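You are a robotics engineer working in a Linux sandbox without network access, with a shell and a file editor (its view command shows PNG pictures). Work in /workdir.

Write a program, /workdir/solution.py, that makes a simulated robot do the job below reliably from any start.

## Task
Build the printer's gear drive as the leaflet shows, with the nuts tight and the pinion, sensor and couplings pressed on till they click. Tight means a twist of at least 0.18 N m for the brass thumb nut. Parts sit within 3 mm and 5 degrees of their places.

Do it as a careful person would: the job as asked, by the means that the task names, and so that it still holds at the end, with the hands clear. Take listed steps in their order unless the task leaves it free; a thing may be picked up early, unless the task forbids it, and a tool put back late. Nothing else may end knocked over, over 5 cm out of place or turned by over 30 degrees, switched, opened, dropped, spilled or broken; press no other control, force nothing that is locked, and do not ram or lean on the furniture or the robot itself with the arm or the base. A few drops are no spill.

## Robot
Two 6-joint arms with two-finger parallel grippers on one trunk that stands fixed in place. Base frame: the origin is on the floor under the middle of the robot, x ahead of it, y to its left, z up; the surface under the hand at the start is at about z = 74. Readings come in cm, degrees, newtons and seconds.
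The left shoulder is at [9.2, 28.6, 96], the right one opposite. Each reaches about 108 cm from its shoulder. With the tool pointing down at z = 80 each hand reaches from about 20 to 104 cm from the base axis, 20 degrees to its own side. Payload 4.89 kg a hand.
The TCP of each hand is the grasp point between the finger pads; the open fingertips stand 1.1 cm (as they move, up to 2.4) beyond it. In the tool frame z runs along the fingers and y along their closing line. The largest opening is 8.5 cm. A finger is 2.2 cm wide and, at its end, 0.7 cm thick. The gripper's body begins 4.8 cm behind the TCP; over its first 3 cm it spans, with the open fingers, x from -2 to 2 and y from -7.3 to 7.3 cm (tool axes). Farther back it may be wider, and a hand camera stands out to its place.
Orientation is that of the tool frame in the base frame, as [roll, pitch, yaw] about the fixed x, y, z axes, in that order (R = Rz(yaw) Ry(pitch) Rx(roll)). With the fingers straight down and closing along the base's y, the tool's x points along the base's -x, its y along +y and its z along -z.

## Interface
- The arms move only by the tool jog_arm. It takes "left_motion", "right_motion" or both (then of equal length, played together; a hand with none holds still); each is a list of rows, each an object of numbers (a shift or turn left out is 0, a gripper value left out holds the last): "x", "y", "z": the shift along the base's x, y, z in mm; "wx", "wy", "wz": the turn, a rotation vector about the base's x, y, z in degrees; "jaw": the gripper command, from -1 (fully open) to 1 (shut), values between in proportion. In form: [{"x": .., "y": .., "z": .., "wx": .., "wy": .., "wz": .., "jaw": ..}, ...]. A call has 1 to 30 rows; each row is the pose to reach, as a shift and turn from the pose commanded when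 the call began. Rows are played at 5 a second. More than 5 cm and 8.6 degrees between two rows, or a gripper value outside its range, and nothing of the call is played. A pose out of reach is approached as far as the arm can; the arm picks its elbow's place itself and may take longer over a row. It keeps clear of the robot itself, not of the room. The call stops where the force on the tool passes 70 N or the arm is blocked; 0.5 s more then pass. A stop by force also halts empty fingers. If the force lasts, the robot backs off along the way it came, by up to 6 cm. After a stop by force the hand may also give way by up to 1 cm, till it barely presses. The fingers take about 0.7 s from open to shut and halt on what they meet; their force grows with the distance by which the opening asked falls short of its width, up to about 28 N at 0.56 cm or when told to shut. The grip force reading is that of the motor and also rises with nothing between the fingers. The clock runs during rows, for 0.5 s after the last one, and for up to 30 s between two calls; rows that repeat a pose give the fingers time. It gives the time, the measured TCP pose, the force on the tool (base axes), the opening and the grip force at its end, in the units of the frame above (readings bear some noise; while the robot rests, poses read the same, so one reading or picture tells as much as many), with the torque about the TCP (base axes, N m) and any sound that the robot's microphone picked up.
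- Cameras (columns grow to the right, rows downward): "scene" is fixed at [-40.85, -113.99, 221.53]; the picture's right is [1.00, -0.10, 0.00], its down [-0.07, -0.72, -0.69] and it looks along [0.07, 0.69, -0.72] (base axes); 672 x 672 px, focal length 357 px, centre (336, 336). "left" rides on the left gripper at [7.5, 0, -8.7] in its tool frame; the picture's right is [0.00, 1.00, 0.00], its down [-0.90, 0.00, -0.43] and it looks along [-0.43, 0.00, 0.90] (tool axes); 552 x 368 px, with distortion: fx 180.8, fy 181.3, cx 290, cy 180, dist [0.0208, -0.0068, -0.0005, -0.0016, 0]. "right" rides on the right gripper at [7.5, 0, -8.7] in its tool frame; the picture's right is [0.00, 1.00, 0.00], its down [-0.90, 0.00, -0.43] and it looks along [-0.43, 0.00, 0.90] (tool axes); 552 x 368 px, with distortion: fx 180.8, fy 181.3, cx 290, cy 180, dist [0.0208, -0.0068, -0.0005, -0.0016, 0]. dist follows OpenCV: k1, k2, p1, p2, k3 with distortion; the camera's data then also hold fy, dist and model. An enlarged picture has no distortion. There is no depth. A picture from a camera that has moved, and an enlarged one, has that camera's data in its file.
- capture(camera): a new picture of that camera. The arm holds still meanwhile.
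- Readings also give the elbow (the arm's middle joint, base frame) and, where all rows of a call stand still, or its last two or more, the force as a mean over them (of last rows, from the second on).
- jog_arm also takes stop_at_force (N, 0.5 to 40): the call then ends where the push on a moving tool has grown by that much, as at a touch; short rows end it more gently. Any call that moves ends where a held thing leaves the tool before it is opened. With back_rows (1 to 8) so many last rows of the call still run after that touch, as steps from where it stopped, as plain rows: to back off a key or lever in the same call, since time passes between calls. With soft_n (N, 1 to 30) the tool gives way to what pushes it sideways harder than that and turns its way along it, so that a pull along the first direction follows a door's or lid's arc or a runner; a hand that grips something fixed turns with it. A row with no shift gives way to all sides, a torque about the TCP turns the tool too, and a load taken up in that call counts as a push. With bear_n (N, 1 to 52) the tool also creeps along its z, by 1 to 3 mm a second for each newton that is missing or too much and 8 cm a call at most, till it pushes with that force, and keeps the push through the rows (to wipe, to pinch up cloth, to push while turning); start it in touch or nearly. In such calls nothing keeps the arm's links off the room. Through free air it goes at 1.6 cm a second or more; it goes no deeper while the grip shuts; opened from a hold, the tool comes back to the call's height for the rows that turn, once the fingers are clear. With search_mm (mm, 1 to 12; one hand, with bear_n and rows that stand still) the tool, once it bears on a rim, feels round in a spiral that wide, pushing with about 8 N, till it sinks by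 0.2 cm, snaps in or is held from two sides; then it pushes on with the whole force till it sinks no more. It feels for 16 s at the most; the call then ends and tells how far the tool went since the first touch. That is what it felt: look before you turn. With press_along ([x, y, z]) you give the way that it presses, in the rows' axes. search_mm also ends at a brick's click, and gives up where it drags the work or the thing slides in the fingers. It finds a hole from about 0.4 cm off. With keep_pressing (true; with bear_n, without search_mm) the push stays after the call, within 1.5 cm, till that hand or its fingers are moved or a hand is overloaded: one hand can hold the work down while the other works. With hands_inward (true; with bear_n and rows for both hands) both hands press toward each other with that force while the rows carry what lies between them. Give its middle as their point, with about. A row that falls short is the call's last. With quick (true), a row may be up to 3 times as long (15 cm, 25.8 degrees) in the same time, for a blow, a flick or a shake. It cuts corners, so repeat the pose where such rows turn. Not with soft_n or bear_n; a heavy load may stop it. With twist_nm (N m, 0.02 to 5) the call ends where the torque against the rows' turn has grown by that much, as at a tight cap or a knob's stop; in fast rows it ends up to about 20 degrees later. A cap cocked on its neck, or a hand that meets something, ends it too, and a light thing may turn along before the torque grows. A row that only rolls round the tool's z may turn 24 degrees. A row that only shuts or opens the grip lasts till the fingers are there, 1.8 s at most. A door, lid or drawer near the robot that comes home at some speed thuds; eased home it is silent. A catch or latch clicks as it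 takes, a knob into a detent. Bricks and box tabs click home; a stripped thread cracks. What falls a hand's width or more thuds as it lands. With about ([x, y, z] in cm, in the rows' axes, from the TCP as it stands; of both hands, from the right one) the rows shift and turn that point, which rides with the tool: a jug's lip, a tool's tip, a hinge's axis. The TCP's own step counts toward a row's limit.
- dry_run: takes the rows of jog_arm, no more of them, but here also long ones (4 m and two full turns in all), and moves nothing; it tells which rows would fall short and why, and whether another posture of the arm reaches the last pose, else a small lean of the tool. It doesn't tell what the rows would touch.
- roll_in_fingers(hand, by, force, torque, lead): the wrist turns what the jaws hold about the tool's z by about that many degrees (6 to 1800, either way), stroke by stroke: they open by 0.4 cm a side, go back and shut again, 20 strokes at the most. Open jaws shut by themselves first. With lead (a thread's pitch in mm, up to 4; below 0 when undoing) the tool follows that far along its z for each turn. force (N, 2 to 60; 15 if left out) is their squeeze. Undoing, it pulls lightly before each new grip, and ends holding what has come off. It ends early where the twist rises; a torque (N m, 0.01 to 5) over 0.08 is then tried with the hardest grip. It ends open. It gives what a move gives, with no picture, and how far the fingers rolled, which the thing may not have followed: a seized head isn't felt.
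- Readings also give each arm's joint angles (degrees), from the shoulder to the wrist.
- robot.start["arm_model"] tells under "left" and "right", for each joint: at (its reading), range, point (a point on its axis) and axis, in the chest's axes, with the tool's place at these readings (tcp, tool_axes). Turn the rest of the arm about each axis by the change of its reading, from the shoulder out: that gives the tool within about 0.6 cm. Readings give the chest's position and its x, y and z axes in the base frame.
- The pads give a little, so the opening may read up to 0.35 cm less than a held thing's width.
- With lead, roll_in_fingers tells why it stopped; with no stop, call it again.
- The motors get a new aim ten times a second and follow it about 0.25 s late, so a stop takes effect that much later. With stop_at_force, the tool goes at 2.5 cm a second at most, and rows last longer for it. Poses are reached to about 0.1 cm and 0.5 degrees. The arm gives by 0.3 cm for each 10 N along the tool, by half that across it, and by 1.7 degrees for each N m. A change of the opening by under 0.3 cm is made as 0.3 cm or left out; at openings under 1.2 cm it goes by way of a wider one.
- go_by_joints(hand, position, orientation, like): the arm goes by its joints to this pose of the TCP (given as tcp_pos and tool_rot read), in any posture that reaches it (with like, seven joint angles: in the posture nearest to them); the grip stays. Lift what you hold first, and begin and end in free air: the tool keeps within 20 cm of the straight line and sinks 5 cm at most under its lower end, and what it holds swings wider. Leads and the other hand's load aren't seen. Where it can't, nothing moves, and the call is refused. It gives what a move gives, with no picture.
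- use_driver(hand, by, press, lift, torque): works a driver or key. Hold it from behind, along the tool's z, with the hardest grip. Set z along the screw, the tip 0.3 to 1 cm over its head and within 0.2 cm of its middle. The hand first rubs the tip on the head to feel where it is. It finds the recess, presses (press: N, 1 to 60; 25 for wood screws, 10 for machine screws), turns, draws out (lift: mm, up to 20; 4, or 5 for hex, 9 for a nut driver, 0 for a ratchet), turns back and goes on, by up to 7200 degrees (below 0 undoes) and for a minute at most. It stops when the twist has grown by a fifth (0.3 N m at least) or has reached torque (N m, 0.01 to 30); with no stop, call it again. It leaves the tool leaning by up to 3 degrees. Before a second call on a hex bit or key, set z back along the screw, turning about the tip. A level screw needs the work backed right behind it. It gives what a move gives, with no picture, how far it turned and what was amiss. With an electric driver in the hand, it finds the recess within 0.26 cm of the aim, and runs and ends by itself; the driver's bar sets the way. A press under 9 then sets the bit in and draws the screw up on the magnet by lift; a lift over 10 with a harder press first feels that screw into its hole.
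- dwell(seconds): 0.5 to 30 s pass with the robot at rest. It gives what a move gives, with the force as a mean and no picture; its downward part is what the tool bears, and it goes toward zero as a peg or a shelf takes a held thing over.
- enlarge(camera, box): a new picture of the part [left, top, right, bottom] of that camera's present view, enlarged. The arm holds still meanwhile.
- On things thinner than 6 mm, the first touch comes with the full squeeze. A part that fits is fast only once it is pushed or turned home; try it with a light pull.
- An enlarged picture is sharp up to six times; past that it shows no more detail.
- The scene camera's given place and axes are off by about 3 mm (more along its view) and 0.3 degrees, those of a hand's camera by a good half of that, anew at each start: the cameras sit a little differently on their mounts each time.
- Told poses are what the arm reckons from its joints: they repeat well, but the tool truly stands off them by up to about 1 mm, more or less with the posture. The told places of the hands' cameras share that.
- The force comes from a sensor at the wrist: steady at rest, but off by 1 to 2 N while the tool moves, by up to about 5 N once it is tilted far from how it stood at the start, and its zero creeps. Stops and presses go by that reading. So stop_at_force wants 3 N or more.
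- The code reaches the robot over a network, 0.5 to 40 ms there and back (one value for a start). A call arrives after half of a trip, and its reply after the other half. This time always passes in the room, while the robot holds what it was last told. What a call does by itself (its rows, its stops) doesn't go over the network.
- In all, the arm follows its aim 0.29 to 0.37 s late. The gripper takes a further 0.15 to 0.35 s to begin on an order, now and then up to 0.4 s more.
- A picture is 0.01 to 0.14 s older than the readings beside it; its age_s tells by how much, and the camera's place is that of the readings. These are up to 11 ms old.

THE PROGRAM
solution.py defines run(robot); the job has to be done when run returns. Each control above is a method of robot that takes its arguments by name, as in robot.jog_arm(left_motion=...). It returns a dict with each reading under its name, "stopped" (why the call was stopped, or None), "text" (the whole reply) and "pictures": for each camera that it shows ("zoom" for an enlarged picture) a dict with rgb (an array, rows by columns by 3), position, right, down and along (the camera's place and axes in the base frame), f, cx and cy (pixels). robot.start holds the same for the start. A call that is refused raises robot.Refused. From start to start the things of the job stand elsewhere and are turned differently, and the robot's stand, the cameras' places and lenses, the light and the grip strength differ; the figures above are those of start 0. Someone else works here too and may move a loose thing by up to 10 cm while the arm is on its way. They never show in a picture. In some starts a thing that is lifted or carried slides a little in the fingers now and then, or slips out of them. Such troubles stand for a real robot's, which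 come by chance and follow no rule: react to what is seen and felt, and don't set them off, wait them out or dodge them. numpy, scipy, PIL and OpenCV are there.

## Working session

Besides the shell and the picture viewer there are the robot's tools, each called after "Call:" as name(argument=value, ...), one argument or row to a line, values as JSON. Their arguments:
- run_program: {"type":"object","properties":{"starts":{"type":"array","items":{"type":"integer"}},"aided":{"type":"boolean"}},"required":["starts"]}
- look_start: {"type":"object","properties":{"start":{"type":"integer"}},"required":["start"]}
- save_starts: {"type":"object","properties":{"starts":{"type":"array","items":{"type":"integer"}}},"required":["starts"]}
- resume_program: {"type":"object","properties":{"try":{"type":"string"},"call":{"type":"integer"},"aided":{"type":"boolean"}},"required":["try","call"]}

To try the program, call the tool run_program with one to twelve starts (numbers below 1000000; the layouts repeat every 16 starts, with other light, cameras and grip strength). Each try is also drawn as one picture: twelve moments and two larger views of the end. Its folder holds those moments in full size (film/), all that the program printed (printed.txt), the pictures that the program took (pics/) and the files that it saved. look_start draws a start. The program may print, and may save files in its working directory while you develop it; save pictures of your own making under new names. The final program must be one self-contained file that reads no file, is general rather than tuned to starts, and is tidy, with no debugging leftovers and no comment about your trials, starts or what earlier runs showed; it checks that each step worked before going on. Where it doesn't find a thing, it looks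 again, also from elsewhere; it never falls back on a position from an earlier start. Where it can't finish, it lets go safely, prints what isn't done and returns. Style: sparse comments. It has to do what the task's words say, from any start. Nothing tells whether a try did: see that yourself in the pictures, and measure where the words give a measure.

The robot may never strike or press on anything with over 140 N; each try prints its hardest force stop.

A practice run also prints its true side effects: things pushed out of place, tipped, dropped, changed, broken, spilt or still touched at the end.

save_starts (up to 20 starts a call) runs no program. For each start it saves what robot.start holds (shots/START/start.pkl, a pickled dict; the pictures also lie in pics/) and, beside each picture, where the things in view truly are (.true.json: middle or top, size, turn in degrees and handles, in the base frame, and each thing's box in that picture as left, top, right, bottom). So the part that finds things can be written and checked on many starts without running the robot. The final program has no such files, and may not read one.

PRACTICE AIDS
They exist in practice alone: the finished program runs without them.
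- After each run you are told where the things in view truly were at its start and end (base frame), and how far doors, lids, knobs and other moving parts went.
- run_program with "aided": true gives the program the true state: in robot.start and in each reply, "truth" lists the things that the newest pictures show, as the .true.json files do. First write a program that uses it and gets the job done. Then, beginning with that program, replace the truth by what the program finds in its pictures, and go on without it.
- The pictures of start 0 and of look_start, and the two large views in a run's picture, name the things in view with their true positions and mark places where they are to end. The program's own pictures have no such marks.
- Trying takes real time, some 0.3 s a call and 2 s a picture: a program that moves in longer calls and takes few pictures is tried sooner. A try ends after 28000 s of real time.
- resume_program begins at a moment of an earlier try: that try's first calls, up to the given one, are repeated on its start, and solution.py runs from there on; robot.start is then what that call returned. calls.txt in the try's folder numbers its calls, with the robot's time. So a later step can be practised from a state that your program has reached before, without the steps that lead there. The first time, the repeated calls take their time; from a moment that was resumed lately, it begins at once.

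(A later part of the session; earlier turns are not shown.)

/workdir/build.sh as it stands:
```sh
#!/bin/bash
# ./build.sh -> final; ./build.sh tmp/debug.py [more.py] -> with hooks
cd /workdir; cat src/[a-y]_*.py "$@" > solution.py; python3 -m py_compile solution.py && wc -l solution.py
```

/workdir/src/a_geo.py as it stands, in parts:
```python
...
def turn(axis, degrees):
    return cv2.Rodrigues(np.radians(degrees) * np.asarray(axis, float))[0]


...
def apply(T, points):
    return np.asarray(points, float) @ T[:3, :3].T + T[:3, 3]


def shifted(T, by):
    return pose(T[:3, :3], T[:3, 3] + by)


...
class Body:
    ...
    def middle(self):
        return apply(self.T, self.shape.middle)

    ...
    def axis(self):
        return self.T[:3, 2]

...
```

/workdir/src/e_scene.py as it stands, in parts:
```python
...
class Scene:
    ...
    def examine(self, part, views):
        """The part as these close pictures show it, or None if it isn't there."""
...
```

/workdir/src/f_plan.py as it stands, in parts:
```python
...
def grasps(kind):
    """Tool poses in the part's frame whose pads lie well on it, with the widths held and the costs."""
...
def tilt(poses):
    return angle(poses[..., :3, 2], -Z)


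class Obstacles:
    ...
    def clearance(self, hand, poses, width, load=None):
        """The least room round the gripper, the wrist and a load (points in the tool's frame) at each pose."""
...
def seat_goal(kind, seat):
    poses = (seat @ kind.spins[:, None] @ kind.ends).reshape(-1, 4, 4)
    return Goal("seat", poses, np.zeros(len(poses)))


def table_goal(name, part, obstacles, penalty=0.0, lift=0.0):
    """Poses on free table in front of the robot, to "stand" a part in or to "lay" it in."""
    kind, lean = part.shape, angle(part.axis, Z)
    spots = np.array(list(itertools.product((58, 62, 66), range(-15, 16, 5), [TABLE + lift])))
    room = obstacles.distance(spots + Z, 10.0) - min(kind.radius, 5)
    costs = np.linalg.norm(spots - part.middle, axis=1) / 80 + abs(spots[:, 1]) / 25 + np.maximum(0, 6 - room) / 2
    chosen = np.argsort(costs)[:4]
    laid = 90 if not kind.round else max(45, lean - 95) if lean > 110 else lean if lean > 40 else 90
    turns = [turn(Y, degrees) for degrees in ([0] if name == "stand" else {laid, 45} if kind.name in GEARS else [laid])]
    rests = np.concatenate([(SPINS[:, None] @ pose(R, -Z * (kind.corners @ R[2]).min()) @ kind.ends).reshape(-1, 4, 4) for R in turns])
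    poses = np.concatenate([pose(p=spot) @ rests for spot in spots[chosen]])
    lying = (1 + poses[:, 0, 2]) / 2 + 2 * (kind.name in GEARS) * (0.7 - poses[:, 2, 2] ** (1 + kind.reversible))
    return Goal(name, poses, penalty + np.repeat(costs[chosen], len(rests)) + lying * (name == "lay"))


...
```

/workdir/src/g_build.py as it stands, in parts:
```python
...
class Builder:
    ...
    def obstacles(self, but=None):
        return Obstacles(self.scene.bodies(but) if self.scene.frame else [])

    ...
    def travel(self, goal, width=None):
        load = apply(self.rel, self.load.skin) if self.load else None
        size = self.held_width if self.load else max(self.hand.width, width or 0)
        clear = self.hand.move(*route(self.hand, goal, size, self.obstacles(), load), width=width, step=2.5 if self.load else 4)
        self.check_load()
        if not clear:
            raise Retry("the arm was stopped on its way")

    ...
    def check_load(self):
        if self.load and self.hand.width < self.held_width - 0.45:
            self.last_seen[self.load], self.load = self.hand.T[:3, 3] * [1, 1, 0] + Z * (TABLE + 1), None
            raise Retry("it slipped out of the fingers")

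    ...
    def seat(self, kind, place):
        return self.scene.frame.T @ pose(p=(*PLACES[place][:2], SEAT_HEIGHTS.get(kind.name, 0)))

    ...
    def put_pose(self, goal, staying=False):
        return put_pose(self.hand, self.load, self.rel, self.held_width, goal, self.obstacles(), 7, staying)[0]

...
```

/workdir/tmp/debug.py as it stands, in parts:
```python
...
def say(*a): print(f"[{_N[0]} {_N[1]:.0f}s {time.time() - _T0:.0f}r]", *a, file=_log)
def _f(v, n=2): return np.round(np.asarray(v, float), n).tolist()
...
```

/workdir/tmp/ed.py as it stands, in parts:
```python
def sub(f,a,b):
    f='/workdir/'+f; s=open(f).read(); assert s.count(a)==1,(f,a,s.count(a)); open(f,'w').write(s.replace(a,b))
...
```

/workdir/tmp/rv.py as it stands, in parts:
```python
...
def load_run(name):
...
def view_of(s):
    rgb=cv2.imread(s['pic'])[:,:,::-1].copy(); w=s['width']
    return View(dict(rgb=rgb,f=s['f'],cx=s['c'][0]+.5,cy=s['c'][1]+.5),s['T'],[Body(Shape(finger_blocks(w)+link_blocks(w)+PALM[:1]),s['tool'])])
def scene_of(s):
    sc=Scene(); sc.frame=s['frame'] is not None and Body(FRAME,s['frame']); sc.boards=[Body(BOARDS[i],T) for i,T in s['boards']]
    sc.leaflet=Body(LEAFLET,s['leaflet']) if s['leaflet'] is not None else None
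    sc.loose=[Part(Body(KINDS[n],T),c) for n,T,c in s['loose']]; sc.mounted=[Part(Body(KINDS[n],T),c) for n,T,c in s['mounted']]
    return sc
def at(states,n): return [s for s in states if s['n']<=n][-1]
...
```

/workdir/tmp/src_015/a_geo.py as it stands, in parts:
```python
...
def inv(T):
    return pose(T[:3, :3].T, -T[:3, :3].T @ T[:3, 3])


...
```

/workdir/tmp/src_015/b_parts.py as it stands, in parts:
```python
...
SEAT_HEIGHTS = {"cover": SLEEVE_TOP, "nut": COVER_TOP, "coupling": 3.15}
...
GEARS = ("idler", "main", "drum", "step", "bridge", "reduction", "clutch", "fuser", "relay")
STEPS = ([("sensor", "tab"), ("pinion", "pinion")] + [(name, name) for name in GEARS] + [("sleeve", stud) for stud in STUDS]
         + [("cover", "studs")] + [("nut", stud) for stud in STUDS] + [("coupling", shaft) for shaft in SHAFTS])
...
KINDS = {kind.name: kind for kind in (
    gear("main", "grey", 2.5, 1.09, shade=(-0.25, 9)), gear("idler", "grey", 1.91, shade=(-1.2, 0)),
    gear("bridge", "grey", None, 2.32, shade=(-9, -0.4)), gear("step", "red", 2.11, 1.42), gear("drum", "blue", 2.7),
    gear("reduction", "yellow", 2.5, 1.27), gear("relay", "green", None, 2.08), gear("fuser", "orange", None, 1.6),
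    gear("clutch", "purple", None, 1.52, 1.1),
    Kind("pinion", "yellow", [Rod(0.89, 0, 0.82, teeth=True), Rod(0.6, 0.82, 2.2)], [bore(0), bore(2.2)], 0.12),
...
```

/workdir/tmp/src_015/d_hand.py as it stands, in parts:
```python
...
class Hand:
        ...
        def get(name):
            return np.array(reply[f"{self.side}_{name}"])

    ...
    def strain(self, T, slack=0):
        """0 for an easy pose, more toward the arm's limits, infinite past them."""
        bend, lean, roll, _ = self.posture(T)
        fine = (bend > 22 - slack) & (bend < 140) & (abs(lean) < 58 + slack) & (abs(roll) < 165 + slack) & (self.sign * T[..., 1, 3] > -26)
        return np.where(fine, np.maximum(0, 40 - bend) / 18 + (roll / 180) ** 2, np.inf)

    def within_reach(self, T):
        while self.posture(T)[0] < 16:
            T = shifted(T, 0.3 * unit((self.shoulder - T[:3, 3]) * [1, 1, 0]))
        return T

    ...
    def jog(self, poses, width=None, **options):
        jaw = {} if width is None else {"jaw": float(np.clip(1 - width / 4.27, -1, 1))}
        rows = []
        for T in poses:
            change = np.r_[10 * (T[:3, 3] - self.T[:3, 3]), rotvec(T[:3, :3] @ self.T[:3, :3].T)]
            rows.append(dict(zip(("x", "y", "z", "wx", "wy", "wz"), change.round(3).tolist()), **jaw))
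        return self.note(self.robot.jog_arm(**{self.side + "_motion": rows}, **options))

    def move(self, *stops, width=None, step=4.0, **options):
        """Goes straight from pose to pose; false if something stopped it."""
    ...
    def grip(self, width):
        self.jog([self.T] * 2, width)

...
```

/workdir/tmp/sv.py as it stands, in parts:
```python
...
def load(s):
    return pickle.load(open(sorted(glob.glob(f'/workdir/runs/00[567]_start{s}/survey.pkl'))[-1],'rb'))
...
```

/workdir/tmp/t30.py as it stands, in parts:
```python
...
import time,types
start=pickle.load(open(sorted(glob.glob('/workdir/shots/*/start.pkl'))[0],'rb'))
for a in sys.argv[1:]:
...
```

View /workdir/tmp/m0.png

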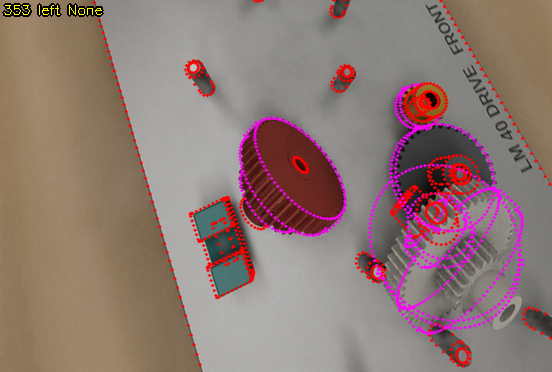

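```bash
cd /workdir/tmp && cat > t31.py <<'E'
from rv import *
import time,types
start=pickle.load(open(sorted(glob.glob('/workdir/shots/*/start.pkl'))[0],'rb'))
st=load_run('015_start48'); kind=KINDS['step']; s=at(st,353); sc=scene_of(s)
b=Builder(types.SimpleNamespace(start=start)); b.scene=sc; b.hand=b.left; b.hand.T=s['tool']
p=min([p for p in sc.loose if p.kind is kind],key=lambda p:np.linalg.norm(p.middle-s['point']))
p=sc.examine(p,[view_of(s)]); sc.loose=[q for q in sc.loose if q is p or q.score>.55]
print([(q.kind.name,q.middle.round(1),round(q.score,2)) for q in sc.loose if q.middle[2]>77], p.axis.round(2))
ob=b.obstacles(p)
holds,widths,costs=grasps(kind)
poses=((p.T@kind.spins)[:,None]@holds).reshape(-1,4,4); which=np.tile(np.arange(len(holds)),len(kind.spins))
k=tilt(poses)<62; poses,which=poses[k],which[k]
g=np.array([ob.clearance(b.left,T[None],widths[w])[0] for T,w in zip(poses,which)])
print(len(poses),(g>.06).sum())
goal=table_goal('lay',p,ob,7.7)
import collections
c=collections.Counter()
for i in np.flatnonzero(g>.06):
    w=which[i]
    c[(round(float(tilt(holds[w]))),widths[w],[bool(np.isfinite(h.strain(poses[i]))) for h in b.hands].__repr__(), [bool(np.isfinite(put_pose(h,kind,inv(holds[w]),widths[w],goal,ob)[1])) for h in b.hands].__repr__())]+=1
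for k in sorted(c): print(k,c[k])
E
python3 t31.py 2>&1 | cut -c1-220 | head -50
```

```text
[('step', array([84.6,  9.3, 78.6]), np.float64(0.77))] [ 0.79  0.29 -0.53]
2580 509
(90, np.float64(2.6), '[False, False]', '[False, False]') 2
(90, np.float64(2.6), '[False, False]', '[True, True]') 4
(90, np.float64(3.9), '[False, False]', '[False, False]') 8
(90, np.float64(3.9), '[False, False]', '[True, True]') 8
(105, np.float64(3.9), '[False, False]', '[False, False]') 30
(105, np.float64(3.9), '[True, False]', '[False, False]') 6
(120, np.float64(3.9), '[False, False]', '[False, False]') 6
(120, np.float64(3.9), '[True, False]', '[False, False]') 89
(120, np.float64(3.9), '[True, True]', '[False, False]') 3
(135, np.float64(3.9), '[True, False]', '[False, False]') 51
(135, np.float64(3.9), '[True, True]', '[False, False]') 121
(150, np.float64(3.9), '[False, True]', '[False, False]') 6
(150, np.float64(3.9), '[True, False]', '[False, False]') 56
(150, np.float64(3.9), '[True, True]', '[False, False]') 119
```

```bash
cd /workdir/tmp && python3 - <<'E'
from ed import *
sub('f_plan','''    turns = [turn(Y, degrees) for degrees in ([0] if name == "stand" else {laid, 45} if kind.name in GEARS else [laid])]''',
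'''    turns = [turn(Y, degrees) for degrees in ([0] if name == "stand" else (45, 60, 90, 125) if kind.name in GEARS else [laid])]''')
E
cat ed.py; grep -n "45, 60" ../src/f_plan.py; python3 t30.py 48:step:353 2>&1 | cut -c1-250
```

```text
def sub(f,a,b):
    f='/workdir/'+f; s=open(f).read(); assert s.count(a)==1,(f,a,s.count(a)); open(f,'w').write(s.replace(a,b))
def between(f,a,b,new):
    f='/workdir/'+f; s=open(f).read(); assert s.count(a)==1,(f,a,s.count(a)); i=s.index(a); j=s.index(b,i) if b else len(s); open(f,'w').write(s[:i]+new+s[j:])
48:step:353 [84.56  9.29 78.57] t122 s0.77 None 0.6sTraceback (most recent call last):
  File "<stdin>", line 2, in <module>
  File "/workdir/tmp/ed.py", line 2, in sub
    f='/workdir/'+f; s=open(f).read(); assert s.count(a)==1,(f,a,s.count(a)); open(f,'w').write(s.replace(a,b))
                       ~~~~^^^
FileNotFoundError: [Errno 2] No such file or directory: '/workdir/f_plan'
```

```bash
cd /workdir/tmp && python3 - <<'E'
from ed import *
sub('src/f_plan.py','''    turns = [turn(Y, degrees) for degrees in ([0] if name == "stand" else {laid, 45} if kind.name in GEARS else [laid])]''',
'''    turns = [turn(Y, degrees) for degrees in ([0] if name == "stand" else (45, 60, 90, 125) if kind.name in GEARS else [laid])]''')
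E
python3 t30.py 48:step:353 2>&1 | cut -c1-250
```

```text
48:step:353 [84.56  9.29 78.57] t122 s0.77 ('left', 'lay', 'cost 13.54 w 3.9 tilt 26 lean 105 face False') 0.5s
    way [[0.0, 0.0, 4.0]] 0.0s
```

```bash
cd /workdir && cat > tmp/x4.py <<'E'

ATTEMPTS = 6
LIMIT[0] = 7800
_START = int(os.getcwd().split("start")[-1]); _rs = np.random.RandomState(_START); _dropped = set(); _lower = Builder.lower_on
def _drop(b, kind, place):
    if STEPS.index((kind.name, place)) in INJECT.get(_START, ()) and (kind.name, place) not in _dropped:
        _dropped.add((kind.name, place)); h = b.hand
        T = b.put_pose(seat_goal(kind, b.seat(kind, place)))
        if T is not None:
            way = (h.T - T)[:3, 3] * [1, 1, 0]; far = np.linalg.norm(way); way /= far
            T = shifted(T, Z * (5.7 - SEAT_HEIGHTS.get(kind.name, 0)) + way * _rs.uniform(0, 8))
            b.travel(h.within_reach(shifted(T, way * 5))); w = b.held_width; b.load, k = None, b.load
            h.jog([shifted(T, way * d) for d in (4, 2, 0, -2)], w + 1.2); h.move(shifted(h.T, Z * 4)); h.grip(0)
            b.load = k; say("  INJECTED", _f(apply(inv(b.scene.frame.T), h.T[:3, 3]))); b.check_load()
    return _lower(b, kind, place)
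Builder.lower_on = _drop
E
cat > tmp/inj.py <<'E'
INJECT = {50: range(0, 20), 51: range(0, 20), 52: range(2, 20), 53: range(4, 20), 54: range(4, 20), 55: range(6, 20), 56: range(8, 20), 57: range(11, 20), 58: range(11, 20), 59: range(14, 20)}
E
./build.sh tmp/debug.py tmp/x4.py tmp/inj.py; rm -rf tmp/src_016; cp -r src tmp/src_016; df -h /workdir | tail -1; du -sh runs
```

```text
1700 solution.py
/dev/vda        252G  3.3G   78G   4% /
1.8G	runs
```

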